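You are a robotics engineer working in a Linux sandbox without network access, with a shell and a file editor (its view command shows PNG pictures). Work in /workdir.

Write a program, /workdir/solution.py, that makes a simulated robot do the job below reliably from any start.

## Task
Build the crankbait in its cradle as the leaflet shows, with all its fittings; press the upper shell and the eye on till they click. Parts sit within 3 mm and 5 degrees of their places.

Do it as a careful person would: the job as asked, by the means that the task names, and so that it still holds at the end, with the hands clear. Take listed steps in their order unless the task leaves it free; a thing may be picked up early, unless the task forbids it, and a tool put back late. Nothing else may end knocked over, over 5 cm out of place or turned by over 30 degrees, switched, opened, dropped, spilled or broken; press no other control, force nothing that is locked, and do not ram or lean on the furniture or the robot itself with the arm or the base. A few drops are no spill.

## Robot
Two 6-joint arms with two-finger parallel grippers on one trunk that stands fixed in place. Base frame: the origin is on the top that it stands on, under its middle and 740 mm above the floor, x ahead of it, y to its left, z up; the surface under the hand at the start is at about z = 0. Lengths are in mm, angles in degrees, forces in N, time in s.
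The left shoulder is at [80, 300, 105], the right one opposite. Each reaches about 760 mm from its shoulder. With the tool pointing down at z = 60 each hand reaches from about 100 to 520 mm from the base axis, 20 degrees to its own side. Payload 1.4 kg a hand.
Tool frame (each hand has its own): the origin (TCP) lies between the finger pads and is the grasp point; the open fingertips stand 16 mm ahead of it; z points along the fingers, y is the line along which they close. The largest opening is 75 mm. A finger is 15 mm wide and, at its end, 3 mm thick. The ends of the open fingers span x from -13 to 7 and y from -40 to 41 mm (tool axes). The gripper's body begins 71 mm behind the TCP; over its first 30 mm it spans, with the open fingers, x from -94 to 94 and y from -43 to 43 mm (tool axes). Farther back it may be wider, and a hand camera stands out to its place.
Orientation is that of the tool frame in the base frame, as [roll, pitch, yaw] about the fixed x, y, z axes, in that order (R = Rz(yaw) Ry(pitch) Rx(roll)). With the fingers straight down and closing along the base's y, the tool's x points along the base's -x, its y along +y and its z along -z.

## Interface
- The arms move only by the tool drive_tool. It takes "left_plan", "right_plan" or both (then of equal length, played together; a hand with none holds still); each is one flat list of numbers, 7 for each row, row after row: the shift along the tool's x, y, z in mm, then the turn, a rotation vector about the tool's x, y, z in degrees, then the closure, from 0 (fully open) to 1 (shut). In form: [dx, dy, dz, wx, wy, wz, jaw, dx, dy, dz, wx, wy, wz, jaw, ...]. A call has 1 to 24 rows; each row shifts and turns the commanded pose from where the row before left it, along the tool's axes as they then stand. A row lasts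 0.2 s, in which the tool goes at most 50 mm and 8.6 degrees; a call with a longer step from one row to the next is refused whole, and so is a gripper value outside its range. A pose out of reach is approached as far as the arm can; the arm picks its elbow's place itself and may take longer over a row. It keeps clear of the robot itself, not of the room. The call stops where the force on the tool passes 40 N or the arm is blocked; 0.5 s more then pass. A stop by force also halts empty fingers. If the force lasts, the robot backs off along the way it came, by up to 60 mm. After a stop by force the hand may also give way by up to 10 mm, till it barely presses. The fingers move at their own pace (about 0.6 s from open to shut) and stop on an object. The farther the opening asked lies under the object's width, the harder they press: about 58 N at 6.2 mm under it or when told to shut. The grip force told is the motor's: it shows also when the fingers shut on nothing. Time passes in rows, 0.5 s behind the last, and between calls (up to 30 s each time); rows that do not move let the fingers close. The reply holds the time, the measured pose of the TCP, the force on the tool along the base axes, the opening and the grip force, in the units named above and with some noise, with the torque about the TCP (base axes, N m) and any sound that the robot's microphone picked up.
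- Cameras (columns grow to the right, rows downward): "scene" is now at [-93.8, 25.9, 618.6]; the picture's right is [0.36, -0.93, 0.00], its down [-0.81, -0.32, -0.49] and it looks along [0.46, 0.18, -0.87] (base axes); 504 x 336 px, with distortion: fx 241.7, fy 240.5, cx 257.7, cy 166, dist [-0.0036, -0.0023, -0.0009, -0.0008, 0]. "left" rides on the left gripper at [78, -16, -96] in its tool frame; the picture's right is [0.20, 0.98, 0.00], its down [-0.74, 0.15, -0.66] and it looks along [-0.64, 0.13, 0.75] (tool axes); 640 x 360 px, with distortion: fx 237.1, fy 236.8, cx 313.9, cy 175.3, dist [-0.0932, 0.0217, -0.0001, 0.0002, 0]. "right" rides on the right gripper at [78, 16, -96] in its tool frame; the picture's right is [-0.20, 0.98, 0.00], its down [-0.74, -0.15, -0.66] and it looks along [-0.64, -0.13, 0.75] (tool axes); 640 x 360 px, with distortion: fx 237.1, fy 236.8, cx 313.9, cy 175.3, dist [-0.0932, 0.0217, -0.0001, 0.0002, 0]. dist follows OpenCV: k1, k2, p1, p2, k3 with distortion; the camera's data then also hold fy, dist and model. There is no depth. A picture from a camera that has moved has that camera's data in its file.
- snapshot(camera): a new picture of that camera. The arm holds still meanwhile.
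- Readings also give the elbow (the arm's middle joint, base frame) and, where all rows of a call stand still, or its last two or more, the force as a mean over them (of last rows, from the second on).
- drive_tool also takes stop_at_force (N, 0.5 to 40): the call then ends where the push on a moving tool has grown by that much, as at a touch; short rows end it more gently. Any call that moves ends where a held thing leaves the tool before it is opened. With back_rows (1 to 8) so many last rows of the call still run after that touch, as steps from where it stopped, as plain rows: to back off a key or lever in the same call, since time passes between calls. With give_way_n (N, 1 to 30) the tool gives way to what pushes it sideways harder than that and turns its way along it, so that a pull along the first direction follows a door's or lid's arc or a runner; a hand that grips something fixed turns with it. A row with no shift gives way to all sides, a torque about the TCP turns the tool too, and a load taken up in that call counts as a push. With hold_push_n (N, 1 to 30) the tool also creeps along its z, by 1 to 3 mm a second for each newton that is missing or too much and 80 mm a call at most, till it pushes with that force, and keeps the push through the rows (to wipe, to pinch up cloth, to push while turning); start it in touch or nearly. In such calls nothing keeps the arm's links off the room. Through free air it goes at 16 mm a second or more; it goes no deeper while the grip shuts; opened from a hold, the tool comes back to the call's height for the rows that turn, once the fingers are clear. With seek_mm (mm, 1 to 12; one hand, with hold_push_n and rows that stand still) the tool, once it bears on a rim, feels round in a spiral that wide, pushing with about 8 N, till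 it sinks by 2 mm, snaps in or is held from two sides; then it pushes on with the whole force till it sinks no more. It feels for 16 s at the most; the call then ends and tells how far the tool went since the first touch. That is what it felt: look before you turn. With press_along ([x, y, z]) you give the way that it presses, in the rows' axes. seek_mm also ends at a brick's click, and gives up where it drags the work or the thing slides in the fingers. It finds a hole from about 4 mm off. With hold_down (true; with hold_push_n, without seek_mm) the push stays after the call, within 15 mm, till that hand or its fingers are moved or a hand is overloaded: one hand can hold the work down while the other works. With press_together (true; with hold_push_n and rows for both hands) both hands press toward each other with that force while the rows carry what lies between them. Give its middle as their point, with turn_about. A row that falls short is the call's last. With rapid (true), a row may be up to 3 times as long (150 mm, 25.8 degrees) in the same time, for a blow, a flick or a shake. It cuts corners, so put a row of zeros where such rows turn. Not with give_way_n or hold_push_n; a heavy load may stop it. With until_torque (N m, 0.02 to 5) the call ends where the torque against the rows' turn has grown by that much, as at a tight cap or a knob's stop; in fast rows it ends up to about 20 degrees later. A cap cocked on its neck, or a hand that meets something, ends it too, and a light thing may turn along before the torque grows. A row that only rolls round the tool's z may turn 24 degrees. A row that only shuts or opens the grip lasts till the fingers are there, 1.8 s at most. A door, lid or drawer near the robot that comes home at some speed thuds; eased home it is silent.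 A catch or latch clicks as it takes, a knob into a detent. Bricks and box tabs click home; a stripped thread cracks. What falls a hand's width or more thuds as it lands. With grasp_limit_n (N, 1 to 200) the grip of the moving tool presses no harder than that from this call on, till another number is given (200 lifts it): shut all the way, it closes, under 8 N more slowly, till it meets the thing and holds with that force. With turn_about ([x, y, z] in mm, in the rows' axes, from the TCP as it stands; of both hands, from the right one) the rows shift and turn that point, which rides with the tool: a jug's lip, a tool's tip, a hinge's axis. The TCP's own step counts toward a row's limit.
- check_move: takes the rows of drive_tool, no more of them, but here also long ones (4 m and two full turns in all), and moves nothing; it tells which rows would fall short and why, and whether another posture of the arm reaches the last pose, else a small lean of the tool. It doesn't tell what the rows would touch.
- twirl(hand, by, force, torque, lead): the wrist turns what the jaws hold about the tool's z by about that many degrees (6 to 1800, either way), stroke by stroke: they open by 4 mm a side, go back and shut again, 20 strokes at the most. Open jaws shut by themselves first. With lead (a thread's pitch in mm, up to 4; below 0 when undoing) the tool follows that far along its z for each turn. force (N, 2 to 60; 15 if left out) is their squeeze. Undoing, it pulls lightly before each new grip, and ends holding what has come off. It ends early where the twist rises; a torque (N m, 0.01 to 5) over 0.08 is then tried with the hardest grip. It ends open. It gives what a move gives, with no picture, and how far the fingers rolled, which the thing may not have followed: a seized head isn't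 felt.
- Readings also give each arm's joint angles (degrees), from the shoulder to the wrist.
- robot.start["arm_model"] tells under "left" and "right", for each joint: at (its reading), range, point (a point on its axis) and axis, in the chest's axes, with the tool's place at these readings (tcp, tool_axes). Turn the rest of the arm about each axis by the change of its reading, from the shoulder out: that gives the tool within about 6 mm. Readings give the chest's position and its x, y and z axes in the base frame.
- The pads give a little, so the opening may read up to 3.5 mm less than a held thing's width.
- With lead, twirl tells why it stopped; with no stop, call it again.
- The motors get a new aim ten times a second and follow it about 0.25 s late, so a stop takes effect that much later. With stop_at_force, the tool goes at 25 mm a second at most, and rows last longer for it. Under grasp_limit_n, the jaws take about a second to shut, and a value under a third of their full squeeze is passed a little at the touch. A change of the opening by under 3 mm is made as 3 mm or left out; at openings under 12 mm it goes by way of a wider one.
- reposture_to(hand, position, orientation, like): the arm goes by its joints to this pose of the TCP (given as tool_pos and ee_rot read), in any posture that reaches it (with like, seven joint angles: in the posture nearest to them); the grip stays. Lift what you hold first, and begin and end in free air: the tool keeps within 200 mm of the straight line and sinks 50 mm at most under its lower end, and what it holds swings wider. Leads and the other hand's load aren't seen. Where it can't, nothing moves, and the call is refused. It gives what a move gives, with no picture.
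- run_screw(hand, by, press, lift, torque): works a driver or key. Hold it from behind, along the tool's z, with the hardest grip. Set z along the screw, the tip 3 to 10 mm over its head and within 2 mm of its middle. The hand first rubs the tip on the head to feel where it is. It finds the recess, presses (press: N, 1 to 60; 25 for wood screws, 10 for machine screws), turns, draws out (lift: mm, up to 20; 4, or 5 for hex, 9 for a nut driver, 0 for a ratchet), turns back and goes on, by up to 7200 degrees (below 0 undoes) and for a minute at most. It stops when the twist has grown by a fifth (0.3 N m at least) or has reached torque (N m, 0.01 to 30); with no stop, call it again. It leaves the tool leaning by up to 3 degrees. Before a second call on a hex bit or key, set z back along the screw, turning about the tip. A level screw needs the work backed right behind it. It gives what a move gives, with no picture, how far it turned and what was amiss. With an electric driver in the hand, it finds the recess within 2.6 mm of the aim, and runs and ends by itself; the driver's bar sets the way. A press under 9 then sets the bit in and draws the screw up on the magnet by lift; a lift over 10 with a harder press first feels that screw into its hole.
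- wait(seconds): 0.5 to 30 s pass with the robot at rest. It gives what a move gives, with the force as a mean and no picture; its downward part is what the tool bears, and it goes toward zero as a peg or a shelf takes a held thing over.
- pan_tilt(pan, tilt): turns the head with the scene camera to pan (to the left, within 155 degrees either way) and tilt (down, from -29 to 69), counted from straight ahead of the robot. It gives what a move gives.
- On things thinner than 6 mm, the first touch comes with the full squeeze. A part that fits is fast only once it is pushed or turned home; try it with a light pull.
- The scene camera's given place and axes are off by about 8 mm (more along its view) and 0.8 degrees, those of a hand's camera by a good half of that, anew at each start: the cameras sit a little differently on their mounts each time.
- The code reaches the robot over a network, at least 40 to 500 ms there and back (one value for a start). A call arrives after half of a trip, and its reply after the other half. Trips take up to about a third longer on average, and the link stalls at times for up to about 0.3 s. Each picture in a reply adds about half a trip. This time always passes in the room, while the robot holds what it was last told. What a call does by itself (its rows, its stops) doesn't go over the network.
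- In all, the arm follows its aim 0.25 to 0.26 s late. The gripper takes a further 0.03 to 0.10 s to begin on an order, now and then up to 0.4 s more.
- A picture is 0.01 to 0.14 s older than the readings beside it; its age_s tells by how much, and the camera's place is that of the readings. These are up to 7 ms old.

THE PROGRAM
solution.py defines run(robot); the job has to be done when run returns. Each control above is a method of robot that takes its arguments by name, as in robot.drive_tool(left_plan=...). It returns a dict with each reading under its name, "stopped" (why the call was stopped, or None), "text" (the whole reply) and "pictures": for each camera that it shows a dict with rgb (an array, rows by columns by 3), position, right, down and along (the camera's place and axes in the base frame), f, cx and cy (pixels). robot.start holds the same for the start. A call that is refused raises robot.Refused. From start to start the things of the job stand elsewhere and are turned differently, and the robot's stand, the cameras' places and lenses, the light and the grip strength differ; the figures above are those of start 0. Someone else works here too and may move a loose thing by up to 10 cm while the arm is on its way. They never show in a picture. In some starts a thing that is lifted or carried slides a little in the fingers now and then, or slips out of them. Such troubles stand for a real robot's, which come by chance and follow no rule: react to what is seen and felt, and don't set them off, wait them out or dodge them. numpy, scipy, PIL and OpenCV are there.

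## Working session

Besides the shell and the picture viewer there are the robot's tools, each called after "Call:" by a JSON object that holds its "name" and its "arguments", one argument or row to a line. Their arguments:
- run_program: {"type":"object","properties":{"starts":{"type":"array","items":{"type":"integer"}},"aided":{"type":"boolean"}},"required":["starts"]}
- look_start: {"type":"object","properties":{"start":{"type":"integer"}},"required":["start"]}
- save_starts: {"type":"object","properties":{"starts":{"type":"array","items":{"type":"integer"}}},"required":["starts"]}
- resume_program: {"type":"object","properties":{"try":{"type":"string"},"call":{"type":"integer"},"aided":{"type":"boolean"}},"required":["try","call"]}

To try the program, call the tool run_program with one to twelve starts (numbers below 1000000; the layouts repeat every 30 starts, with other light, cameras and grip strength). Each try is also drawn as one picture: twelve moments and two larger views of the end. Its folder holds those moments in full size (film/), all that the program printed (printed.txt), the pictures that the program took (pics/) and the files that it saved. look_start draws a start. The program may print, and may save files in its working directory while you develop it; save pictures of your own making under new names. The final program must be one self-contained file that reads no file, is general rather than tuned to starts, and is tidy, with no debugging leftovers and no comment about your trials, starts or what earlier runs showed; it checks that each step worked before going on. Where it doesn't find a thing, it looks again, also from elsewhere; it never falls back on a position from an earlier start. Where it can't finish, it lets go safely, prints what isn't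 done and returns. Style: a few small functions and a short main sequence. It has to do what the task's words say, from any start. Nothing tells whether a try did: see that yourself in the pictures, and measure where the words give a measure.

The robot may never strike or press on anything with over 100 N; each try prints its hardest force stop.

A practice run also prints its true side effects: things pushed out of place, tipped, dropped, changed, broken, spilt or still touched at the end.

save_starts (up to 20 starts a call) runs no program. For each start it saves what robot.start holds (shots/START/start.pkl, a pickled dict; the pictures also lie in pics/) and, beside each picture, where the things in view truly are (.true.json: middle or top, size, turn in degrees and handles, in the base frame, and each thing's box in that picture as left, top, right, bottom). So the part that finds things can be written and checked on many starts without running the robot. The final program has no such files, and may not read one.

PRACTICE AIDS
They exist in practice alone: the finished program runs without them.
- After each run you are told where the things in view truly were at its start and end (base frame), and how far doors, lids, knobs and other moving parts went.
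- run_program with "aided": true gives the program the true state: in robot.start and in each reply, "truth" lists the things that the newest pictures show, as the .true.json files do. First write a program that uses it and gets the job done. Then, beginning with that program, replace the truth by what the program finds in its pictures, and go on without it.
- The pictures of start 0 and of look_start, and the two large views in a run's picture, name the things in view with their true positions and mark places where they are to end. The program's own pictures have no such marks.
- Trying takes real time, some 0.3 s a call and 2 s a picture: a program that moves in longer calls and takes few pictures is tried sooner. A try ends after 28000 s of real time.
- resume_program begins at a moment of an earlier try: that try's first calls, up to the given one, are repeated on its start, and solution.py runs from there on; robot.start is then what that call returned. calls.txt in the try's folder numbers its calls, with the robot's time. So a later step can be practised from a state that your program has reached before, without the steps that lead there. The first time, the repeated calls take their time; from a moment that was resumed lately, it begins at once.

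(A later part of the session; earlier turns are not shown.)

```bash
cd /workdir && cat src/j_skills.py src/z_main.py
```

```text
# ---------------------------------------------------------------- handling the parts

def calibrate(arm):
    """Finds where a camera truly sits on its hand, from how the fingers show."""
    views, T = [], inv(arm.mount)
    for opening in (75, 50, 25):
        arm.set_jaws(opening)
        picture = arm.snapshot()
        picture.camera = at()
        views.append((picture, fingers(arm.opening)))
    cov = upright(T, 4, 4, 8, .4, .4, .4)
    firsts = [locate(*views[-1], [at(z=z) @ T], cov, 20).T for z in range(-25, 26, 5)]
    arm.mount = inv(best(fit(views, first, cov, (6, 4, 3, 2, 1.5), T) for first in firsts).T)


def refit(bench, arm, part, reach):
    """Fits a lying part anew from where the hand is."""
    sigmas = (reach / 4, reach / 4, *((.1, .1, .1) if part.flat else (3, 3, 3)), reach / 3)
    found = locate(bench.look(arm), part.shape, [part.T], sigmas, reach)
    if found.score < (.35 if part.slug else .45):
        raise Trouble(f'the {part.name} is not where it was')
    part.put(found.T, part.anchor)


def in_hand(offset, *sigmas):
    """A spread along the tool's axes and about the pads, told in the axes of what they hold."""
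    J = np.array([unstep(inv(offset) @ PADS @ step(d) @ inv(PADS) @ offset) for d in .01 * np.eye(6)]).T / .01
    return J @ spread(*sigmas) @ J.T


def clamped(part, swing=0):
    """A part's pose in the tool frame as the pads allow it: slid along them or swung about them, and no more."""
    slip = unstep(inv(PADS) @ part.offset @ part.grip.T @ PADS) * [1, 0, 1, 0, 1, 0]
    return PADS @ turn(y=swing) @ step(slip) @ inv(PADS) @ inv(part.grip.T)


def track(bench, arm):
    """Sees how a part sits in the fingers. Slugs mirror false edges, so it takes more to move them."""
    part, picture = arm.load, bench.look(arm)
    twist = 1 if part.shape is LIP else 3
    cov = in_hand(part.offset, *((.7, .7, .1, .1, .1, 1) if part.slug else (.3, .5, .3, 1, 3, twist)))
    found = fit([(picture, part.shape)], part.T, cov, (2.5, 2, 1.5), arm.T @ clamped(part))
    if found.score < .85:
        swung = [arm.T @ clamped(part, swing) for swing in range(-24, 25, 8)]
        slid = locate(picture, part.shape, swung, in_hand(part.offset, 2.5, .5, 2.5, 1, 6, twist), 10)
        gain = slid.score * min(1, slid.count / max(found.count, 1)) - found.score
        if gain > .25 and tilt_of(inv(part.T) @ slid.T) < 13 if part.slug else gain > .08:
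            found = slid
    if found.score > (.62 if part.slug else .5):
        part.put(found.T, arm)
    return picture


def release(bench, arm):
    """Stops pushing, lets a part settle between the loosened fingers, and lifts them clear."""
    part, arm.load, opening = arm.load, None, arm.opening
    arm.play([arm.q] * 2)
    if part:
        part.put(part.T)
        arm.set_jaws(opening + 4.5)
    arm.gape = opening + 2 * GAP
    rise(arm)


def rise(arm):
    for height in (HOVER, HOVER / 2, HOVER / 4):
        if arm.solve(at(z=height) @ arm.T)[1] > -1:
            return arm.move(at(z=height) @ arm.T, 8)


def gap_under(arm, T, heights):
    """How far a hand and what it holds would be over a height map in a pose."""
    return -sunk([heights], T[None], cloud(arm))[0][0]


def descend(arm, T, touch):
    """Goes down to a pose and makes up for how far the hand lags, or goes on till the fingertips touch the floor."""
    if touch:
        return arm.move(at(z=-4) @ T, 4)
    lag = 0
    for _ in range(3):
        arm.move(at(z=-lag) @ T, 5)
        if arm.T[2, 3] - T[2, 3] < .7:
            break
        lag += min(arm.T[2, 3] - T[2, 3], 1.5)


def poke(bench, point, lift):
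    """The arm and the tool pose that best bring the shut fingertips to a point."""
    tools = np.array([pinch(*point, point[2], yaw, lean) for yaw in range(0, 360, 15) for lean in range(-30, 41, 5)])
    ground = bench.ground()
    costs = np.array([effort(arm, at(z=lift) @ tools, -2 * GAP, ground) + 10 * (1 + tools[:, 2, 2]) + arm.parked
                      for arm in bench.arms])
    a, k = np.unravel_index(costs.argmin(), costs.shape)
    if not np.isfinite(costs[a, k]):
        raise Trouble('no fingertip gets there')
    bench.arms[a].set_jaws(0, 30)
    return bench.arms[a], tools[k]


def rake(bench, part):
    """Pulls a part toward the nearer arm with the shut fingers."""
    middle, floor = part.middle, bench.floor(part)
    way = unit((bench.arms[int(middle[1] < 0)].links.points[0] - middle) * (1, 1, 0))
    behind = middle - np.arange(120)[:, None] * way
    start = behind[(grown(bench.solid([part]), 5)[cells(behind)] > 0).sum() + 8]
    arm, T = poke(bench, np.r_[start[:2], grown(floor, 8)[cells(start)] + 1], 0)
    travel(bench, arm, at(z=HOVER) @ T)
    arm.settle(at(z=20) @ T)
    descend(arm, T, part.small)
    T = at(*60 * way) @ T
    arm.move(at(z=max(9 * part.shell, 4 - gap_under(arm, T, floor))) @ T, 3)
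    arm.move(at(*-6 * way) @ arm.T)
    rise(arm)


def pick(bench, part):
    try:
        arm, grip, pose, _, _ = route(bench, part)
    except Trouble:
        if part.anchor is None and bench.solid([bench.cradle])[cells(part.middle)] < 0:
            rake(bench, part)
        raise
    part.put(pose, part.anchor)
    arm.set_jaws(grip.width + 2 * GAP)
    travel(bench, arm, at(z=HOVER) @ part.T @ grip.T)
    refit(bench, arm, part, 20)
    arm.settle(at(z=18) @ part.T @ grip.T)
    refit(bench, arm, part, 8)
    descend(arm, part.T @ grip.T, not part.shell and gap_under(arm, part.T @ grip.T, bench.floor(part)) < 1.5)
    arm.set_jaws(0, 60 if part.hook else 45)
    if not .4 * grip.width < arm.opening or abs(arm.opening - grip.width + 1.5) > (7 if part.shell else 3):
        release(bench, arm)
        raise Trouble(f'the fingers missed the {part.name}')
    bench.look(arm)
    part.offset = step(unstep(inv(arm.T) @ part.T @ grip.T) * [1, 0, 1, 0, 1, 0]) @ inv(grip.T)
    part.anchor, part.grip, part.flat, part.clicks = arm, grip, False, bench.clicks
    arm.load, arm.gripping = part, arm.opening
    rise(arm)
    track(bench, arm)


class Seat:
    """The place that a held part goes to, and the tool poses over it."""

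    def __init__(self, part, T, host=None):
        self.part, self.host, self.offset = part, host, inv(host.T) @ T if host else T

    @property
    def T(self):
        return self.host.T @ self.offset if self.host else self.offset

    def over(self, z, entry=np.eye(4)):
        return at(z=z) @ self.T @ entry @ inv(self.part.offset)

    def miss(self):
        return (self.part.T - self.T)[:3, 3]


def watch(bench, arm):
    return bench.look(arm) if arm.load.shape.colour in (GREY, BRASS) else track(bench, arm)


def hover(bench, arm, T):
    """Takes a hand over the cradle, and looks where that is."""
    travel(bench, arm, T)
    (track if arm.load else Bench.look)(bench, arm)
    if not bench.oriented:
        check_cradle(bench, arm)
        travel(bench, arm, T)


def line_up(bench, arm, seat, *place, leeway=.7):
    """Brings a held part to a place over its seat, till the camera shows it there."""
    for _ in range(4):
        arm.settle(seat.over(*place))
        watch(bench, arm)
        if norm(((seat.over(*place) - arm.T) @ seat.part.offset)[:2, 3]) < leeway:
            break


def hook_in(bench, arm, part, seat, attempt):
    """Dips one corner of a part into its recess, pushes it into the corner there, and levels it.

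    A part that has not caught slides on past its seat under that push.
    """
    entries = [step(unstep(part.hook.entry) * share) for share in (1, .7, .45)]
    entry = next((E for E in entries if arm.solve(seat.over(part.depth, E))[1] > 1), entries[-1])
    line_up(bench, arm, seat, part.depth + 3, entry, leeway=1.2)
    push, dip = 2.5 * seat.T[:3, :3] @ part.hook.way - UP, seat.over(part.depth - 3.8 - attempt, entry)
    arm.bear(moved(part.offset, part.hook.corner), (dip, 0 * UP, 6), (dip, push, 6), (dip, push, 2),
             (seat.over(max(part.depth - 6, 0)), push, 6), (seat.over(0), push, 4))
    watch(bench, arm)
    miss = seat.T[:3, :3].T @ seat.miss() - .6 * part.hook.way
    return norm(miss[:2]) < part.hook.leeway and miss[2] < max(part.depth - 6, 2.6)


def work_in(bench, arm, part, seat):
    """Lowers a part into its seat with a wiggle. If it stands on the rim instead, that shows how deep it is held."""
    line_up(bench, arm, seat, part.depth + 4)
    arm.move(seat.over(part.depth - 1), 2)
    arm.wiggle(seat.over(max(part.depth - 5, part.rise - 1.5)))
    ray = unit(seat.T[:3, 3] - watch(bench, arm).eye)
    if part.shape is EYE:
        return norm(seat.miss()[:2]) < 1.8
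    if seat.miss()[2] > part.depth - 1.6:
        part.put(at(*ray * np.clip(.7 * (part.depth - seat.miss()[2]) / ray[2], -2, 2)) @ part.T, arm)
        return False
    arm.wiggle(seat.over(part.rise - 1.5))
    watch(bench, arm)
    return seat.miss()[2] < part.depth - (6 if part.spots else 4)


def insert(bench, arm, part, end):
    """Brings a held part over its seat and puts it in; false if it will not go."""
    seat = Seat(part, at(z=-part.rise) @ end, part.host)
    for attempt in range(3):
        hover(bench, arm, seat.over(HOVER))
        went = hook_in(bench, arm, part, seat, attempt) if part.hook else work_in(bench, arm, part, seat)
        if went or bench.snapped(part):
            release(bench, arm)
            part.doubt()
            return True
        arm.play([arm.q] * 2)
        rise(arm)
    return False


def set_down(bench, arm, part, end):
    seat = Seat(part, end)
    travel(bench, arm, seat.over(HOVER / 2))
    track(bench, arm)
    arm.settle(seat.over(5))
    track(bench, arm)
    arm.move(seat.over(-4), 1.5)
    release(bench, arm)


def let_down(bench, arm):
    """Lowers what a hand holds on whatever lies beneath, and lets go."""
    drop = gap_under(arm, arm.T, np.maximum(bench.solid(), bench.floor(arm.load)))
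    with contextlib.suppress(Trouble):
        arm.move(at(z=-drop - 3) @ arm.T, 5)
    release(bench, arm)


def carry(bench, part, aside=False):
    """Takes a held part to its seat, or to the mat where this grip won't do; false if it balks at its seat."""
    try:
        arm, _, _, end, seat = route(bench, part, aside)
    except Trouble:
        let_down(bench, part.anchor)
        raise
    if seat:
        return insert(bench, arm, part, end)
    set_down(bench, arm, part, end)
    return True


def press(bench, part, spot):
    """Pushes on a spot of a part with the shut fingers; true once the part has clicked."""
    point = moved(part.goal, [*spot, part.shape.corners[:, 2].max()])
    arm, T = poke(bench, point, 6)
    aim, tip = inv(part.goal) @ T, moved(inv(T), point)
    hover(bench, arm, at(z=HOVER) @ part.goal @ aim)
    arm.settle(at(z=9) @ part.goal @ aim)
    bench.look(arm)
    touch = at(z=-1) @ part.goal @ aim
    for force in (17, 31):
        arm.bear(tip, (touch, 0 * UP, 6), (touch, -force * UP, 8), (touch, -force * UP, 5), (touch, 0 * UP, 5))
        if bench.snapped(part):
            break
    rise(arm)
    return bench.snapped(part)


# ---------------------------------------------------------------- the job

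def recover(bench):
    """After trouble: lifts the hands clear, and keeps them from the postures in which they met it."""
    for arm in bench.arms:
        if not arm.parked and arm.T[2, 3] < 90:
            arm.snags.append(arm.q)
            with contextlib.suppress(Trouble):
                rise(arm)


def accept(bench, part):
    """Takes a part to be done. A shell is a landmark from then on."""
    part.placed = True
    if part.shell:
        bench.mark(part, part.goal)
    for arm in bench.arms:
        arm.snags.clear()


def in_place(bench, part):
    """Whether a part lies in its seat. If it does not, it is then known how it lies."""
    if part.flat and part.anchor is bench.board:
        return False
    if part.inserted and not part.balked and seated(bench, part):
        return True
    find(bench, part)
    T = part.T
    if norm(part.middle - moved(part.goal, part.shape.middle)) > 5:
        level_off(bench, part)
    elif not part.balked:
        part.doubt()
        if seated(bench, part):
            return True
        part.put(T)
    return False


def place(bench, part):
    """Carries a held part on. One that has balked is set down, and what may have been in its way is checked."""
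    if not part.balked:
        part.balked = not carry(bench, part)
        return
    part.balked = False
    for other in bench.parts:
        if other.placed and (other is part.host or part.shape is UPPER):
            other.doubt()
    carry(bench, part, aside=True)


def advance(bench, part):
    """Brings a part one step nearer to being done."""
    for arm in bench.arms:
        if arm.load and arm.load is not part:
            carry(bench, arm.load, aside=True)
    if part.held:
        place(bench, part)
    elif bench.snapped(part):
        accept(bench, part)
    elif not in_place(bench, part):
        pick(bench, part)
        place(bench, part)
    elif part.spots and not any(press(bench, part, spot) for spot in part.spots):
        part.balked = True
    else:
        accept(bench, part)


def assemble(bench):
    while part := next((part for part in bench.parts if not part.placed), None):
        part.tries += 1
        if part.tries > 20:
            raise Trouble(f'the {part.name} would not go in')
        try:
            if not bench.surveyed:
                get_bearings(bench)
            advance(bench, part)
        except (Trouble, ValueError) as trouble:
            print(f'{trouble}; trying again')
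            part.flat = False
            recover(bench)


def withdraw(bench):
    """Sets down what a hand still holds, and takes both hands away."""
    for arm in bench.arms:
        with contextlib.suppress(Trouble):
            if arm.load:
                carry(bench, arm.load, aside=True)
        with contextlib.suppress(Trouble):
            if arm.load:
                let_down(bench, arm)
        with contextlib.suppress(Trouble):
            park(bench, arm)


def run(robot):
    bench = Bench(robot)
    try:
        for arm in bench.arms:
            calibrate(arm)
        assemble(bench)
    except Trouble as trouble:
        print(f'Stopped: {trouble}. Not done:', ', '.join(part.name for part in bench.parts if not part.placed))
    finally:
        withdraw(bench)
```

```bash
cd /workdir && cat src/b_shape.py src/c_models.py; cat ed.py; cat x_common.py x8.py; cat rq.py
```

```text
# ---------------------------------------------------------------- shapes

def level(outline, z):
    return np.c_[np.array(outline, float), np.full(len(outline), z)]


def closed(outline, z):
    return level([*outline, outline[0]], z)


def prism(outline, low, high):
    return np.vstack([level(outline, low), level(outline, high)])


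def box(x0, x1, y0, y1):
    return [(x0, y0), (x1, y0), (x1, y1), (x0, y1)]


def circle(x, y, radius, n=16):
    a = np.arange(n) * 2 * np.pi / n
    return np.c_[x + radius * np.cos(a), y + radius * np.sin(a)]


def lathe(*rings):
    return np.vstack([level(circle(0, 0, radius, 24), z) for radius, z in rings])


def along(starts, ends, gap):
    """Points about a gap apart on the given segments, with their directions."""
    count = np.maximum(1, np.round(norm(ends - starts, axis=1) / gap)).astype(int)
    k = np.repeat(np.arange(len(count)), count)
    part = (np.arange(len(k)) - (np.cumsum(count) - count)[k] + .5) / count[k]
    return starts[k] + part[:, None] * (ends - starts)[k], unit(ends - starts)[k]


class Shape:
    """Convex solids, and lines drawn on them.

    A tint is the change of colour across an edge, from the inside outward or
    from the left of a line to its right; all zero if it may be any. Supports
    are further solids whose own edges are not looked for. Loose and sunk are the
    shapes that show of it on the table and in its seat.
    """
    blur, least, sure, mirror = 1, 15, .45, False

    def __init__(self, colour, solids, tint=None, lines=(), gap=1., supports=()):
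        self.solids, self.supports = [np.array(s, float) for s in solids], list(supports)
        self.faces = [np.unique(ConvexHull(s).equations.round(6), axis=0) for s in self.solids]
        self.balls = [(s.mean(0), norm(s - s.mean(0), axis=1).max()) for s in self.solids]
        self.colour, self.tint, self.gap, self.loose, self.sunk = colour, tint, gap, self, self
        self.kind = 'steel' if self.blur > 1 else 'brass' if colour is BRASS else 'plain'
        self.bleed = .55 if colour in (GREY, BRASS) and gap < 1 else .15
        inner = np.vstack([s.mean(0) + k * (s - s.mean(0)) for s in self.supports[:1] or self.solids for k in (.75, .45)])
        self.inner = inner[::len(inner) // 50 + 1]
        self.corners = np.vstack(self.solids + self.supports)
        self.middle, self.marks = (self.corners.min(0) + self.corners.max(0)) / 2, []
        for line, line_tint in lines:
            points, ways = along(line[:-1], line[1:], gap)
            self.marks.append((points, ways, np.tile(line_tint, (len(points), 1))))

    def hides(self, eye, points, margin=0., short=.6):
        """Which of the points have this shape between them and the eye."""
        hidden, rays = np.zeros(len(points), bool), points - eye
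        length = norm(rays, axis=1)
        for faces, (centre, radius) in zip(self.faces, self.balls):
            toward = centre - eye
            near = toward @ toward - (rays @ toward / length) ** 2 < (radius + 2 * abs(margin)) ** 2
            if near.any():
                rate = rays[near] @ faces[:, :3].T + 1e-9
                meet = (margin - faces[:, 3] - faces[:, :3] @ eye) / rate
                enter, leave = np.where(rate < 0, meet, 0).max(1), np.where(rate > 0, meet, np.inf).min(1)
                hidden[near] |= enter < np.minimum(leave, 1 - short / length[near])
        return hidden

    def facing(self, up):
        return self

    def edges(self, eye):
        """Points, directions and tints of the edges that show from the eye."""
        found = [(p[k], w[k], t[k]) for p, w, t in self.marks for k in [~self.hides(eye, p)]]
        for solid in self.solids if self.tint is not None else ():
            ahead = unit(solid.mean(0) - eye)
            side = unit(np.cross(ahead, [.31, .53, .79]))
            flat = (solid - eye) @ np.c_[side, np.cross(side, ahead)] / ((solid - eye) @ ahead)[:, None]
            rim = solid[cv2.convexHull(flat.astype(np.float32), returnPoints=False).ravel()]
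            points, ways = along(rim, np.roll(rim, -1, 0), self.gap)
            outside = points + .3 * unit(np.cross(points - eye, ways))
            k = ~self.hides(eye, outside, short=-1000)
            found.append((points[k], ways[k], np.tile(self.tint, (k.sum(), 1))))
        return [np.vstack(column) for column in zip(*found)]


class Steel(Shape):
    """A polished solid: its sides mirror the ground, and only what faces up shows grey, with a soft edge."""
    blur = 2

    def facing(self, up):
        heights = self.corners @ up
        return Shape(self.colour, [self.corners[heights > heights.max() - 4]], self.tint, gap=self.gap)


# ---------------------------------------------------------------- the things

ANY, LIGHTER, DARKER = (0, 0, 0), (1, 1, 1), (-1, -1, -1)
# A colour is a range of log(red / green) and of log(blue / green), both counted from the mat's.
MAT, WOOD = [(-.08, .075), (-.09, .06)], [(.3, .56), (-.36, -.02)]
GREY, CREAM, GREEN = [(.13, .28), (.1, .25)], [(.15, .3), (-.05, .09)], [(-.6, .5), (-1.6, -.38)]
BRASS, YELLOW = [(.1, .8), (-2, -.45)], [(.2, .65), (-2.5, -.5)]
ORANGE, RED = [(.5, 1.4), (-1.4, .05)], [(.75, 2), (-.22, .3)]
COLOURS = [[(-9., 9.), (-9., 9.)], MAT, WOOD, GREY, CREAM, GREEN, BRASS, YELLOW, ORANGE, RED]
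FLANK = np.array([(-80, 3), (-77, 8), (-70, 14.5), (-58, 21), (-42, 25.5), (-25, 27), (-5, 26.5),
                  (17, 23.6), (38, 19.6), (58, 15.2), (80, 10)])
OUTLINE = np.vstack([FLANK * (1, -1), FLANK[::-1]])
POCKETS = [(-30, 2, 7.6), (-7, 2, 7.6), (15, 4, 6.1), (36, 3, 6.1)]
RECESSES = [(-19, -16.9), (24, -12.4)]
SLIT = at(-52.4, -9.3, 0, 225)
SOCKET = (-60.5, 4)
SLAB = prism(box(-90, 90, -100, 100), 0, 12)


def half_width(x):
    return np.interp(x, *FLANK.T)


def belly(x0, x1):
    return [(x, -half_width(x)) for x in (x0, *(x for x in FLANK[:, 0] if x0 < x < x1), x1)]


def lower_shell():
    """Origin in the middle of the flat face; x toward the tail, the belly at -y."""
    rim = [(-80, 3), *belly(-80, -63.5)], [*belly(-60.5, -21.5)]
    for (x, y), end in zip(RECESSES, (21.5, 80)):
        rim[1].extend((x + u, y + v) for u, v in [(-2.5, -3.5), (-8.5, -3.5), (-8.5, 3.5),
                                                  (8.5, 3.5), (8.5, -3.5), (2.5, -3.5)])
        rim[1].extend(belly(x + 2.5, end))
    tail = [(80, 3.5), (71.5, 3.5), (71.5, 7), (64.5, 7)]
    rim[1].extend([*np.array(tail) * (1, -1), *tail[::-1], *FLANK[::-1]])
    slit = moved(SLIT, level([(11, -1.75), (0, -1.75), (0, 1.75), (11, 1.75)], 0))
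    lines = [level(r, 0) for r in rim] + [slit] + [closed(circle(*p)[::-1], 0) for p in POCKETS]
    pegs = [prism(circle(x, y, 2.5, 8), 0, 5) for x, y in [(-48, 11), (54, 0)]]
    return Shape(CREAM, [prism(OUTLINE, -14, 0), *pegs], lines=[(line, (-.6, -.6, -1)) for line in lines], gap=1.5)


def upper_shell():
    """Origin in the middle of the flat face, which lies downward."""
    body = np.vstack([prism(OUTLINE, 0, 7.6), level(OUTLINE * (.996, .972), 11.5), level(OUTLINE * (.96, .885), 14)])
    lines = [(closed(circle(*SOCKET, 6.5, 24), 14), (-.5, 1, -.5))]
    for x in -28 + 18.1 * np.arange(6):
        y = .8 * half_width(x)
        lines += [(level([(x + 3, -6), (x + 1.9, 0), (x + 1.9 + .098 * y, y)], 14), (.3, 1, 0)),
                  (level([(x - 1 - .156 * y, y), (x - 1, 0), (x + 1.1, -6)], 14), (.3, 1, 0))]
    return Shape(GREEN, [body], ANY, lines, gap=2)


def cradle():
    """Origin on the table under the shell's middle."""
    pins = [prism(circle(x, y, 4, 12), 10, 18) for x, y in
            [(-84.5, 0), (-40, 30.5), (-40, -30.5), (48, 22.2), (48, -22.2)]]
    lines = [(closed(box(-112, 135.5, -49, 49), 10), (-1, 0, -.6)), (closed(OUTLINE, 10), ANY)]
    return Shape(GREY, [*pins, prism(box(80.7, 111, -5, 5), 10, 21)], LIGHTER, lines, 2.5,
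                 [prism(box(-113, 137, -50, 50), 0, 10)])


def board():
    """The board of the fittings; origin on the table under its middle."""
    rings = [prism(circle(x, 70, radius, 24), 12.3, 16.4) for x, radius in [(-68, 12), (-22, 12), (24, 10.5), (68, 10.5)]]
    rails = prism(box(-67, -37, 0, 12), 12, 18)
    return Shape(WOOD, rings, (1, .5, 0), [(closed(box(-89.5, 89.5, -99.5, 99.5), 11.7), (-1, 0, 0))], 2.5, [SLAB, rails])


def hanger():
    """Origin under the middle of the T head; the ring lies toward -y."""
    turns = np.radians(np.linspace(-19, -341, 18))
    ring = np.c_[6.1 * np.sin(turns), 6.1 * np.cos(turns) - 17.5]
    rim = [*ring, (2, -3), (8, -3), (8, 3), (-8, 3), (-8, -3), (-2, -3)]
    solids = [prism(p, 0, 2.5) for p in (box(-8, 8, -3, 3), box(-2, 2, -13, 0), ring)]
    lines = closed(rim, 2.5), closed(circle(0, -17.5, 3.5)[::-1], 2.5)
    shape = Shape(GREY, solids, lines=[(line, ANY) for line in lines], gap=.7)
    shape.least, shape.sure, shape.mirror = 80, .56, True
    return shape


def fin():
    """Origin under the front of the T head; the blade lies toward +x."""
    blades = [[(17, -side), (17, 8 * side), (45, 22 * side), (59, 22 * side), (49, 0)] for side in (1, -1)]
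    return Shape(RED, [prism(p, 0, 3) for p in (box(0, 6, -6.5, 6.5), box(1, 18, -3, 3), *blades)], (-.7, 1, 0))


def lip():
    """Stands on edge; origin in the middle of the tab's end, the blade toward +x."""
    half = np.array([(15.3, 10.8), (21, 14), (40, 14), (46, 9.8), (48, 0)])
    plates = box(0, 17, -10.8, 10.8), [*half, *half * (1, -1)]
    creases = [(np.array([(x, -1.1, z * side), (x, 1.1, z * side)]), ANY)
               for x, z in [(0, 10.8), *half[1:]] for side in (1, -1)]
    return Shape(ORANGE, [prism(p, -1.4, 1.4)[:, [0, 2, 1]] for p in plates], (-1, 1.2, -.3), 2 * creases)


def eye():
    body = lathe((4.7, 0), (5.9, 2), (6, 4.5), (5.7, 7), (4.3, 8))
    return Shape(YELLOW, [body], (-.2, -.5, 1), [(closed(circle(0, 0, 3.3), 8), (1, 1, 0))], gap=.7)


def slug(radius, colour, tint):
    """A weight or rattle; origin in the middle of its foot."""
    rim = circle(0, 0, radius - 1.15, 24)
    ends = [(closed(rim, 20), (-.5, -.5, -1)), (closed(rim[::-1], 0), (-.5, -.5, -1))] if colour is GREY else []
    shape = Shape(colour, [lathe((radius - 1, 0), (radius, 1), (radius, 19), (radius - 1, 20))], tint, ends, .8)
    shape.loose = Steel(GREY, shape.solids, DARKER, gap=.8) if colour is GREY else shape
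    shape.sunk = Shape(colour, [lathe((radius + .6, 10.5), (radius, 19), (radius - 1, 20))], tint, gap=.8)
    return shape


def fingers(opening):
    """The two fingers, in the tool frame."""
    cuts = [(16, 7, -4.5, 0, 0, 2.8), (-9, 6.4, -27, .8, 1.2, 7.7), (-30, 6.5, -47, 1.6, 2.4, 16.2)]
    solids = []
    for side in (1, -1):
        rings = [[(x, side * (opening / 2 + y), z) for x, y in [(near, a), (near, thick), (far, b), (far, b + 2)]]
                 for z, near, far, a, b, thick in cuts]
        solids += [rings[0] + rings[1], rings[1] + rings[2]]
    return Shape(None, solids, LIGHTER, gap=1.5)


def palm(opening):
    """What of the hand lies behind the fingertips and may stand in a picture."""
    cuts = [(-29, 7, -47, 16.5), (-55, 7, -60, 28), (-75, -4, -60, 28)]
    roots = [[(x, side * (opening / 2 + y), z) for z, near, far, thick in cuts
              for x, y in [(near, 0), (near, thick), (far, 1), (far, 8)]] for side in (1, -1)]
    return Shape(None, [*roots, prism(box(-94, -6, -50, 50), -130, -59)])


LOWER, UPPER, CRADLE, BOARD = lower_shell(), upper_shell(), cradle(), board()
RINGS = Shape(None, BOARD.solids, LIGHTER, gap=2)
HANGER, FIN, LIP, EYE = hanger(), fin(), lip(), eye()
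WEIGHT, RATTLE = slug(6.9, GREY, LIGHTER), slug(5.5, BRASS, (-.25, 0, 1))
def sub(f,a,b):
    s=open('/workdir/src/'+f).read(); assert s.count(a)==1,(f,a,s.count(a)); open('/workdir/src/'+f,'w').write(s.replace(a,b))
def swap(f,start,end,new):
    """replaces from the line beginning with start up to (not including) end; end None = end of file"""
    s=open('/workdir/src/'+f).read(); assert s.count(start)==1,(f,start,s.count(start)); i=s.index(start); j=len(s) if end is None else s.index(end,i+1)
    open('/workdir/src/'+f,'w').write(s[:i]+new+s[j:])


import pickle, time, traceback, sys
np.set_printoptions(precision=1,suppress=True,linewidth=200)
CAP=900; TAG=['']; PEND=[]; OUT=[]; SAID=['']
_print=print
def print(*a):
    s=' '.join(str(x) for x in a)
    if s!=SAID[0]: _print(s)
    SAID[0]=s
def log(e,keep=False):
    if not OUT: OUT.append(open('log.pkl','wb'))
    PEND.append(e)
    while len(PEND)>12: pickle.dump(PEND.pop(0),OUT[0])
    OUT[0].flush()
def dump():
    while PEND: pickle.dump(PEND.pop(0),OUT[0])
    OUT[0].flush()
class Cap(Exception): pass
class Spy:
    """counts calls, keeps texts and truth"""
    def __init__(s,robot,n=0): s.robot,s.start,s.n,s.truth,s.Refused=robot,robot.start,n,[],robot.Refused
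    def __getattr__(s,name):
        if name.startswith('__'): raise AttributeError(name)
        def call(**kw):
            if s.n>=CAP: raise Cap()
            r=getattr(s.robot,name)(**kw); s.n+=1
            if name=='snapshot': s.truth=r.get('truth') or []
            else: s.last=r
            log(dict(kind=name,n=s.n,tag=TAG[0],kw=kw,where=sys._getframe(2).f_code.co_name+'<'+sys._getframe(3).f_code.co_name,r={k:v for k,v in r.items() if k not in('pictures','truth')}))
            if r.get('stopped') or 'heard' in r['text']: print('  #%d'%s.n,str(r.get('stopped') or '')[17:60],*[l[:50] for l in r['text'].split('\n') if 'heard' in l])
            return r
        return call
def note_(bench,text): log(dict(kind='note',n=bench.robot.n,tag=TAG[0],text=text))
_look=Bench.look
def _logged(bench,arm):
    p=_look(bench,arm)
    e=dict(kind='look',n=bench.robot.n,tag=TAG[0],where=sys._getframe(1).f_code.co_name+'<'+sys._getframe(2).f_code.co_name+'<'+sys._getframe(3).f_code.co_name,side=arm.side,rgb=cv2.imencode('.png',p.rgb)[1],cal=(p.focal,p.centre,p.lens),camera=p.camera,tool=arm.T,q=arm.q,aim=arm.aim+arm.trim,opening=arm.opening,push=arm.push,
        T={t.name:t.T for t in bench.known()},seen=[t.name for t in bench.things if t.seen],truth=bench.robot.truth,fits=[],grip=arm.load.grip.T if arm.load else None)
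    log(e); p.fits=e['fits']; return p
Bench.look=_logged
_locate=locate; _fit=fit
WSUNK,RSUNK,WLOOSE=WEIGHT.sunk,RATTLE.sunk,WEIGHT.loose
def note(picture,shape,f,guess):
    if hasattr(picture,'fits'): picture.fits.append(([k for k,v in globals().items() if v is shape][:1],f.T,f.score,f.count,guess))
    return f
def locate(picture,shape,guesses,cov,*a,**k): return note(picture,shape,_locate(picture,shape,guesses,cov,*a,**k),guesses[0])
def fit(views,T,*a,**k):
    f=_fit(views,T,*a,**k)
    return note(*views[-1],f,T) if sys._getframe(1).f_code.co_name in('track','seated') else f
_advance=advance; _run=run
def advance(bench,part):
    if TAG[0]!=part.name: _print('#%d'%bench.robot.n,part.name,end='; ')
    TAG[0]=part.name; _advance(bench,part)
def spied(name,show):
    f=globals()[name]
    def g(bench,*a):
        r=f(bench,*a); t=show(r,*a); note_(bench,name+' '+t)
        if r is not None and not r: _print(name[:4]+'-',end=' ')
        return r
    globals()[name]=g
for _n in('hook_in','work_in'): spied(_n,lambda r,arm,part,seat,*_: '%s %s q %s'%(bool(r),seat.T[:3,:3].T@seat.miss(),arm.q.round()))
spied('seated',lambda r,part: str(r)); spied('press',lambda r,part,spot: '%s %s'%(r,spot))
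spied('set_down',lambda r,*a: _print('aside',end=' ') or '')
def run(robot):
    robot=Spy(robot); log(dict(kind='start',n=-1,tag='',start=robot.start))
    try: _run(robot)
    except Cap: print('cap')
    except Exception: print(traceback.format_exc()[-700:])
spied('rake',lambda r,*a: _print('rake',end=' ') or '')
spied('let_down',lambda r,*a: _print('let_down',end=' ') or '')
CAP=760
"""rq.py: replay(run, n) replays a log with the very source of that run (or SRC=dir) and gives the bench"""
import sys,glob,os,pickle,json,time
import numpy as np
from mont import mont
def use(run):
    if os.environ.get('SRC'): s=''.join(open(f).read() for f in sorted(glob.glob(os.environ['SRC']+'/[a-z]_*.py')))
    else: s=open('runs/'+run+'/solution.py').read(); s=s[:s.index('import pickle, time')]
    exec(compile(s,'sol','exec'),globals())
    src=open('rp.py').read(); exec(src[src.index('def entries'):src.index("if __name__")],globals())
np.set_printoptions(precision=1,suppress=True,linewidth=200)
def replay(name,n):
    use(name)
    R=Replay(name,n); R.hw=1e9; box=[]; init=Bench.__init__
    Bench.__init__=lambda s,r: (init(s,r),box.append(s))[0]
    try: globals()['run'](R)
    except End as e: print(e)
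    Bench.__init__=init; return box[0]
def maps(b,f='v/a.png'):
    g=b.ground(); im=np.hstack([cv2.applyColorMap(np.uint8(np.clip(np.sqrt(np.maximum(h[150:,::-1][::-1],0))*20,0,255)),cv2.COLORMAP_JET)[::1,::1] for h in g]); cv2.imwrite(f,np.vstack(np.hsplit(im,2)))
```

```bash
cd /workdir && cat lv.py; ls runs | tail -30; nproc; free -m
```

```text
"""lv.py run [first_call last_call] : list looks; with v: montage of crops about the fingertips; f: full frames"""
from dev import *
SH={'cradle':CRADLE,'board':BOARD,'lower':LOWER,'upper':UPPER,'weight':WEIGHT,'rattle':RATTLE,'hanger':HANGER,'lip':LIP,'fin':FIN,'eye':EYE}
exec(open('x_truth.py').read()); WSUNK,RSUNK,WLOOSE=WEIGHT.sunk,RATTLE.sunk,WEIGHT.loose
def load(run):
    f=open(sorted(glob.glob(f'runs/{run}*/log.pkl'),key=len)[0],'rb'); L=[]
    try:
        while True: L.append(pickle.load(f))
    except (EOFError,pickle.UnpicklingError): pass
    return L[0] if isinstance(L[0],list) else L
def pic_of(e):
    p=Picture(dict(rgb=e['rgb'] if e['rgb'].ndim==3 else cv2.imdecode(e['rgb'],1),f=e['cal'][0][0],fy=e['cal'][0][1],cx=e['cal'][1][0],cy=e['cal'][1][1],dist=e['cal'][2],right=[1,0,0],down=[0,1,0],along=[0,0,1],position=[0,0,0]),e['camera'])
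    p.screens=[(fingers(e['opening']),e['tool'],1),(palm(e['opening']),e['tool'],1)]+[(SH[k.split()[0]],T,-1 if 'shell' in k else .5) for k,T in e['T'].items()]
    return p
def truth_of(e,name,near):
    n=NAMES.get(name) or NAMES.get(name[:-2]); L=[t for t in e['truth'] if t['name']==n]
    return min(L,key=lambda t:norm(t['centre']-near)) if L else None
if __name__=='__main__':
    L=load(sys.argv[1]); a,b=int(sys.argv[2]),int(sys.argv[3]); mode=sys.argv[4] if len(sys.argv)>4 else ''; ims=[]
    for e in L:
        if not a<=e['n']<=b: continue
        if e['kind']=='note': print('  >>',e['text']); continue
        if e['kind']!='look':
            if 'c' in mode and e['kind']!='snapshot':
                r=e['r']; side='left' if 'left_plan' in e['kw'] else 'right'; print('     #%d'%e['n'],e['kind'],side,len(e['kw'].get(side+'_plan',[]))//7,'t',r['clock'],r[side+'_tool_pos'],'F',r[side+'_contact_force'],'open',r[side+'_opening'],r[side+'_grasp_force'],r['stopped'] or '')
            continue
        fits=[f for f in e['fits'] if f[0] and {'WLOOSE':'WEIGHT','WSUNK':'WEIGHT','RSUNK':'RATTLE'}.get(f[0][0],f[0][0]).lower()==e['tag'].split(' ')[0]]; txt=''
        if fits:
            f=fits[-1]; t=truth_of(e,e['tag'],f[1][:3,3]); txt='fit %s y%.1f t%.1f s%.2f n%d'%(f[1][:3,3].round(1),yaw_of(f[1]),tilt_of(f[1]),f[2],f[3])
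            if t: txt+=' true %s y%d t%d'%([int(x) for x in t['centre']],t['yaw'],t['tilt'])
        if 'q' not in mode: print('#%d'%e['n'],e['tag'],e['where'],e['side'][0],'tip',moved(e['tool'],[1,0,16]).round(1),'o%.1f F%.1f'%(e['opening'],e['push']),''.join(s[0] for s in e['seen']),txt)
        if 'v' in mode or 'f' in mode:
            p=pic_of(e); last={}
            for f in e['fits']:
                if f[0] and f[2]>.2: last[f[0][0]]=f[1]
            items=[(globals()[k],T) for k,T in last.items()] if 'n' not in mode else []
            if 'f' in mode: im=draw(p,items,1)
            else:
                c=p.pixels(fits[-1][1][:3,3]) if fits and 'p' in mode else p.pixels(moved(e['tool'],[0,0,22])); im=draw(p,items,1 if 'w' in mode else 2,(c,*((400,280) if 'w' in mode else (200,140))),.8)
            cv2.putText(im,'%d %s'%(e['n'],e['where'].split('<')[0]),(3,14),0,.5,(0,255,255),1); ims.append(im)
    if ims:
        if os.path.exists('v/a.png'): os.remove('v/a.png')
        mont(ims,'v/a.png',2 if 'f' in mode else 4 if len(ims)>6 else 3)
022_start15
022_start21
022_start60
022_start63
022_start65
022_start67
022_start71
022_start72
022_start84
022_start89
023_start0
023_start1
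023_start2
023_start3
023_start5
023_start6
023_start8
023_start9
024_start30
024_start31
024_start32
024_start33
024_start35
024_start37
024_start41
024_start42
024_start43
024_start51
024_start54
024_start59
ctx7: run 019 (12 starts, 85 min, 3 OOM-killed: keep <250MB/proc). someone moves the CRADLE too. told camera place has a constant world offset (~1mm) -> LS fix. after hold_push the command STAYS deep (0.9 N/mm). slips ~5%/pick, slides 7-9deg. iv.py RUN a b = belief vs truth; hv.py zoom; rp.py replay/profile
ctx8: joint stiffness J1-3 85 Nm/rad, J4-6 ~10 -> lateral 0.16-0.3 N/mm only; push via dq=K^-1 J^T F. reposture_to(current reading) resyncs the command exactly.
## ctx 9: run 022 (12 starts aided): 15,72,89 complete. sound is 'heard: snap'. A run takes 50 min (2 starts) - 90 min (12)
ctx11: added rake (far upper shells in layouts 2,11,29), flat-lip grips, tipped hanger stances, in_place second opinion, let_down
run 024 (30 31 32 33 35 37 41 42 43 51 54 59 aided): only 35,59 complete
2
               total        used        free      shared  buff/cache   available
Mem:            3984         373        3333          13         514        3610
Swap:              0           0           0
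```

```bash
cd /workdir && cat rp.py | head -60; cat q28.py | head -50; cat p2.py | head -40; cat r1.py; cat iv.py; python r1.py 020 0 400 2>/dev/null | grep -i -A3 reposture | head -20
```

```text
"""rp.py RUN ncalls : replays a log through the current source, with a profile"""
import sys,json,cProfile,pstats,resource,time
from dev import *
exec(open('src/z_main.py').read())
def entries(run):
    f=open('runs/'+run+'/log.pkl','rb')
    try:
        while True: yield pickle.load(f)
    except EOFError: pass
class End(Exception): pass
class Replay:
    class Refused(Exception): pass
    def __init__(s,run,cap):
        s.dir='runs/'+run; s.cap=cap; s.files=sorted(glob.glob(s.dir+'/pics/*.json'),key=lambda f:int(f.split('/')[-1].split('_')[0]))[3:]; s.n=0; s.start=next(entries(run)).get('start') or pickle.load(open('shots/%d/start.pkl'%(int(run.split('start')[1])%30),'rb'))
        s.calls=[(e['kind'],e['r']) for e in entries(run) if e['kind'] not in('look','note','start')]; s.hw=0
    def next(s,kind):
        if s.n>=min(s.cap,len(s.calls)) or s.calls[s.n][0]!=kind: raise End('at %d wanted %s'%(s.n,kind))
        r=rss()
        if int(r[0])>s.hw+8: s.hw=int(r[0]); print(s.n,r,'cpu %.0f'%time.process_time(),[sys._getframe(k).f_code.co_name for k in range(2,7)])
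        s.n+=1; return s.calls[s.n-1][1]
    def drive_tool(s,**k): return s.next('drive_tool')
    def snapshot(s,camera):
        r=s.next('snapshot'); f=s.files.pop(0)[:-5]; d=json.load(open(f+'.json')); d['rgb']=cv2.imread(f+'.png')[...,::-1].copy()
        return {**r,'pictures':{camera:d}}
if __name__=='__main__':
    pr=cProfile.Profile(); R=Replay(sys.argv[1],int(sys.argv[2]))
    try: pr.runcall(run,R)
    except End as e: print(e)
    print('rss',rss()); import io; o=io.StringIO(); pstats.Stats(pr,stream=o).sort_stats('cumtime').print_stats(30); print('\n'.join(l[:9]+l[9:18]+l[27:36]+l[45:].replace('/workdir/src/','')[:50] for l in o.getvalue().split('\n')[6:]))
from p2 import *
rng=np.random.default_rng(0)
for st in (0,5,9):
  b=bench_of(st)
  for q in b.parts[:7]: q.put(q.goal,q.host); q.placed=True
  p=b.parts[7]
  for xy,yaw in [((200,0),0),((200,0),70),((250,-60),140),((330,-150),200),((300,-250),290),((300,-250),0),((380,-30),45)]:
    z=max(0,b.floor(p)[cells(np.array(xy))]); p.put(at(*xy,z+1.4,yaw)@turn(x=90)); txt=''
    for k in range(3):
        try: arm,g,s,e,seat=route(b,p)
        except Trouble: txt+='XXX'; break
        txt+=' %s w%d %d/%d'%(arm.side[0].upper(),g.width,lean_of(s@g.T),lean_of(e@g.T))
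        if seat: break
        txt+='>(%d,%d,t%d)'%(*e[:2,3],tilt_of(e)); p.put(e)
    print(st,xy,yaw,round(z),txt,flush=True)
from dev import *
import time
class FakeRobot:
    def __init__(s,st): s.start=pickle.load(open(f'shots/{st}/start.pkl','rb'))
exec(open('x_truth.py').read())
def bench_of(st):
    b=Bench(FakeRobot(st)); set_truth(b,[t for v in layout(st).values() for t in v]); return b
def lean_of(T): return np.degrees(np.arcsin(T[2,0]*-1))
if __name__=='__main__':
  for st in [int(a) for a in sys.argv[1:]] or STARTS:
    b=bench_of(st); line='%2d'%st; t=time.time()
    for p in b.parts:
        if p.offset is None: line+=' %s:?'%p.name[:1]
        else:
          txt=''
          for k in range(3):
            try: arm,g,s,e,seat=route(b,p)
            except Trouble: txt+='XXX'; break
            txt+='%s%d/%d'%(arm.side[0].upper(),lean_of(s@g.T),lean_of(e@g.T))
            if seat: break
            txt+='>(%d,%d)'%tuple(e[:2,3]); p.put(at(*e[:2,3],-p.foot,yaw_of(e)))
          line+=' %s:%s'%(p.name[:2],txt)
        p.put(p.goal,p.host)
    print(line,'%.0fs'%(time.time()-t),flush=True)
import sys
from lv import load
import numpy as np
np.set_printoptions(precision=1,suppress=True,linewidth=200)
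L=load(sys.argv[1]); a,b=int(sys.argv[2]),int(sys.argv[3])
for e in L:
    if a<=e['n']<=b and e['kind']=='drive_tool':
        side='left' if 'left_plan' in e['kw'] else 'right'; r=e['r']
        print('#',e['n'],side,e['where'],r[side+'_tool_pos'],r[side+'_ee_rot'],r[side+'_joint angles'],r['stopped'])
        t=r['text'].split('\n'); print('   ',[l[:300] for l in t if not l.startswith(('left_','right_','chest','head','clock'))])
        if len(sys.argv)>4: print(np.array(e['kw'][side+'_plan']).reshape(-1,7))
"""iv.py RUN a b : believed minus true pose of the tagged part, relative to the lower shell"""
from hv import *
def rel(e):
    P=PARTS[e['tag']]; S=e['T']['lower shell']; mid=moved(e['T'][e['tag']],P.whole.middle) if e['tag'] in e['T'] else None
    t=truth_of(e,e['tag'],mid if mid is not None else S[:3,3]); c=[x for x in e['truth'] if x['name']=='lure cradle']
    if not t or not c or mid is None: return ''
    C=at(*c[0]['centre'][:2],0,c[0]['yaw'])@at(-12,0,24); g=moved(P.seat if e['tag']!='eye' else P.seat,P.whole.middle)
    B=inv(S@P.seat)@e['T'][e['tag']]
    return 'belief %s rot %s | true %s y%d t%d'%((moved(inv(S),mid)-g).round(1),unstep(B)[3:].round(0),(moved(inv(C),t['centre'])-g).round(0),wrap(t['yaw']-c[0]['yaw']-yaw_of(P.seat)),t['tilt'])
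if __name__=='__main__':
    L=load('019_start'+sys.argv[1] if len(sys.argv[1])<3 else sys.argv[1]); np.set_printoptions(precision=1)
    for e in L:
        if e['kind']=='look' and int(sys.argv[2])<=e['n']<=int(sys.argv[3]):
            f=[f for f in e['fits'] if f[0] and f[0][0].lower()[:3]==e['tag'][:3]]
            print(e['n'],''.join(c for c in e['where'] if not c.isdigit()),e['side'][0],'F%.0f'%e['push'],''.join(s[0] for s in e['seen']),'s%.2f'%f[-1][2] if f else '',rel(e))
```

```bash
cd /workdir && cat runs/024_start51/printed.txt | head -40; cat runs/024_start59/printed.txt | head -20; cat runs/024_start35/printed.txt | head; cat runs/024_start41/printed.txt | head -30
```

```text
#60 lower shell; aside #122 weight 1; #154 weight 2; work- work- work- aside #212 lower shell; #217 weight 2; #250 rattle 1; #287 rattle 2; work- work- work- aside #352 lower shell; #356 rattle 2; work- #400 hanger 1; the hanger 1 is not where it was; trying again
the fingers missed the hanger 1; trying again
#504 hanger 2; #528 lip; #555 fin; #579 upper shell; work-   #636  heard: snap
#637 eye; work- work- work- aside #699 upper shell; #699 eye; pres- aside #758 upper shell; #758 eye; cap
#760 cpu 432 rss ['334']
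#79 lower shell; aside #132 weight 1; #165 weight 2; #210 rattle 1; work- work- work- aside #279 lower shell; #283 rattle 1; #313 rattle 2; #356 hanger 1; hook- #394 hanger 2; #422 lip; #449 fin; aside #499 upper shell; aside   #566  heard: snap
#567 eye;   #610  heard: snap
#612 cpu 391 rss ['306']
#70 lower shell; #103 weight 1; #140 weight 2; #177 rattle 1; #214 rattle 2; aside #270 hanger 1; #302 hanger 2; aside #352 lip; #378 fin; #407 upper shell; work-   #455  heard: snap
#456 eye; pres- aside #516 upper shell; #516 eye;   #556  heard: snap
#558 cpu 355 rss ['335']
#58 lower shell; #90 weight 1; #126 weight 2; #159 rattle 1; #198 rattle 2; #239 hanger 1; #265 hanger 2;   #275 (right hand): the held thing left the tool;
the hanger 2 slipped out; trying again
the fingers missed the hanger 2; trying again
  #350 (left hand): the force on the tool passed i
the fingers missed the hanger 2; trying again
rake no hand can move the hanger 2; trying again
the hanger 2 is not to be found; trying again
seat- seat- seat- no hand camera can look there; trying again
Stopped: the hanger 2 would not go in. Not done: hanger 2, lip, fin, upper shell, eye
#588 cpu 632 rss ['306']
```

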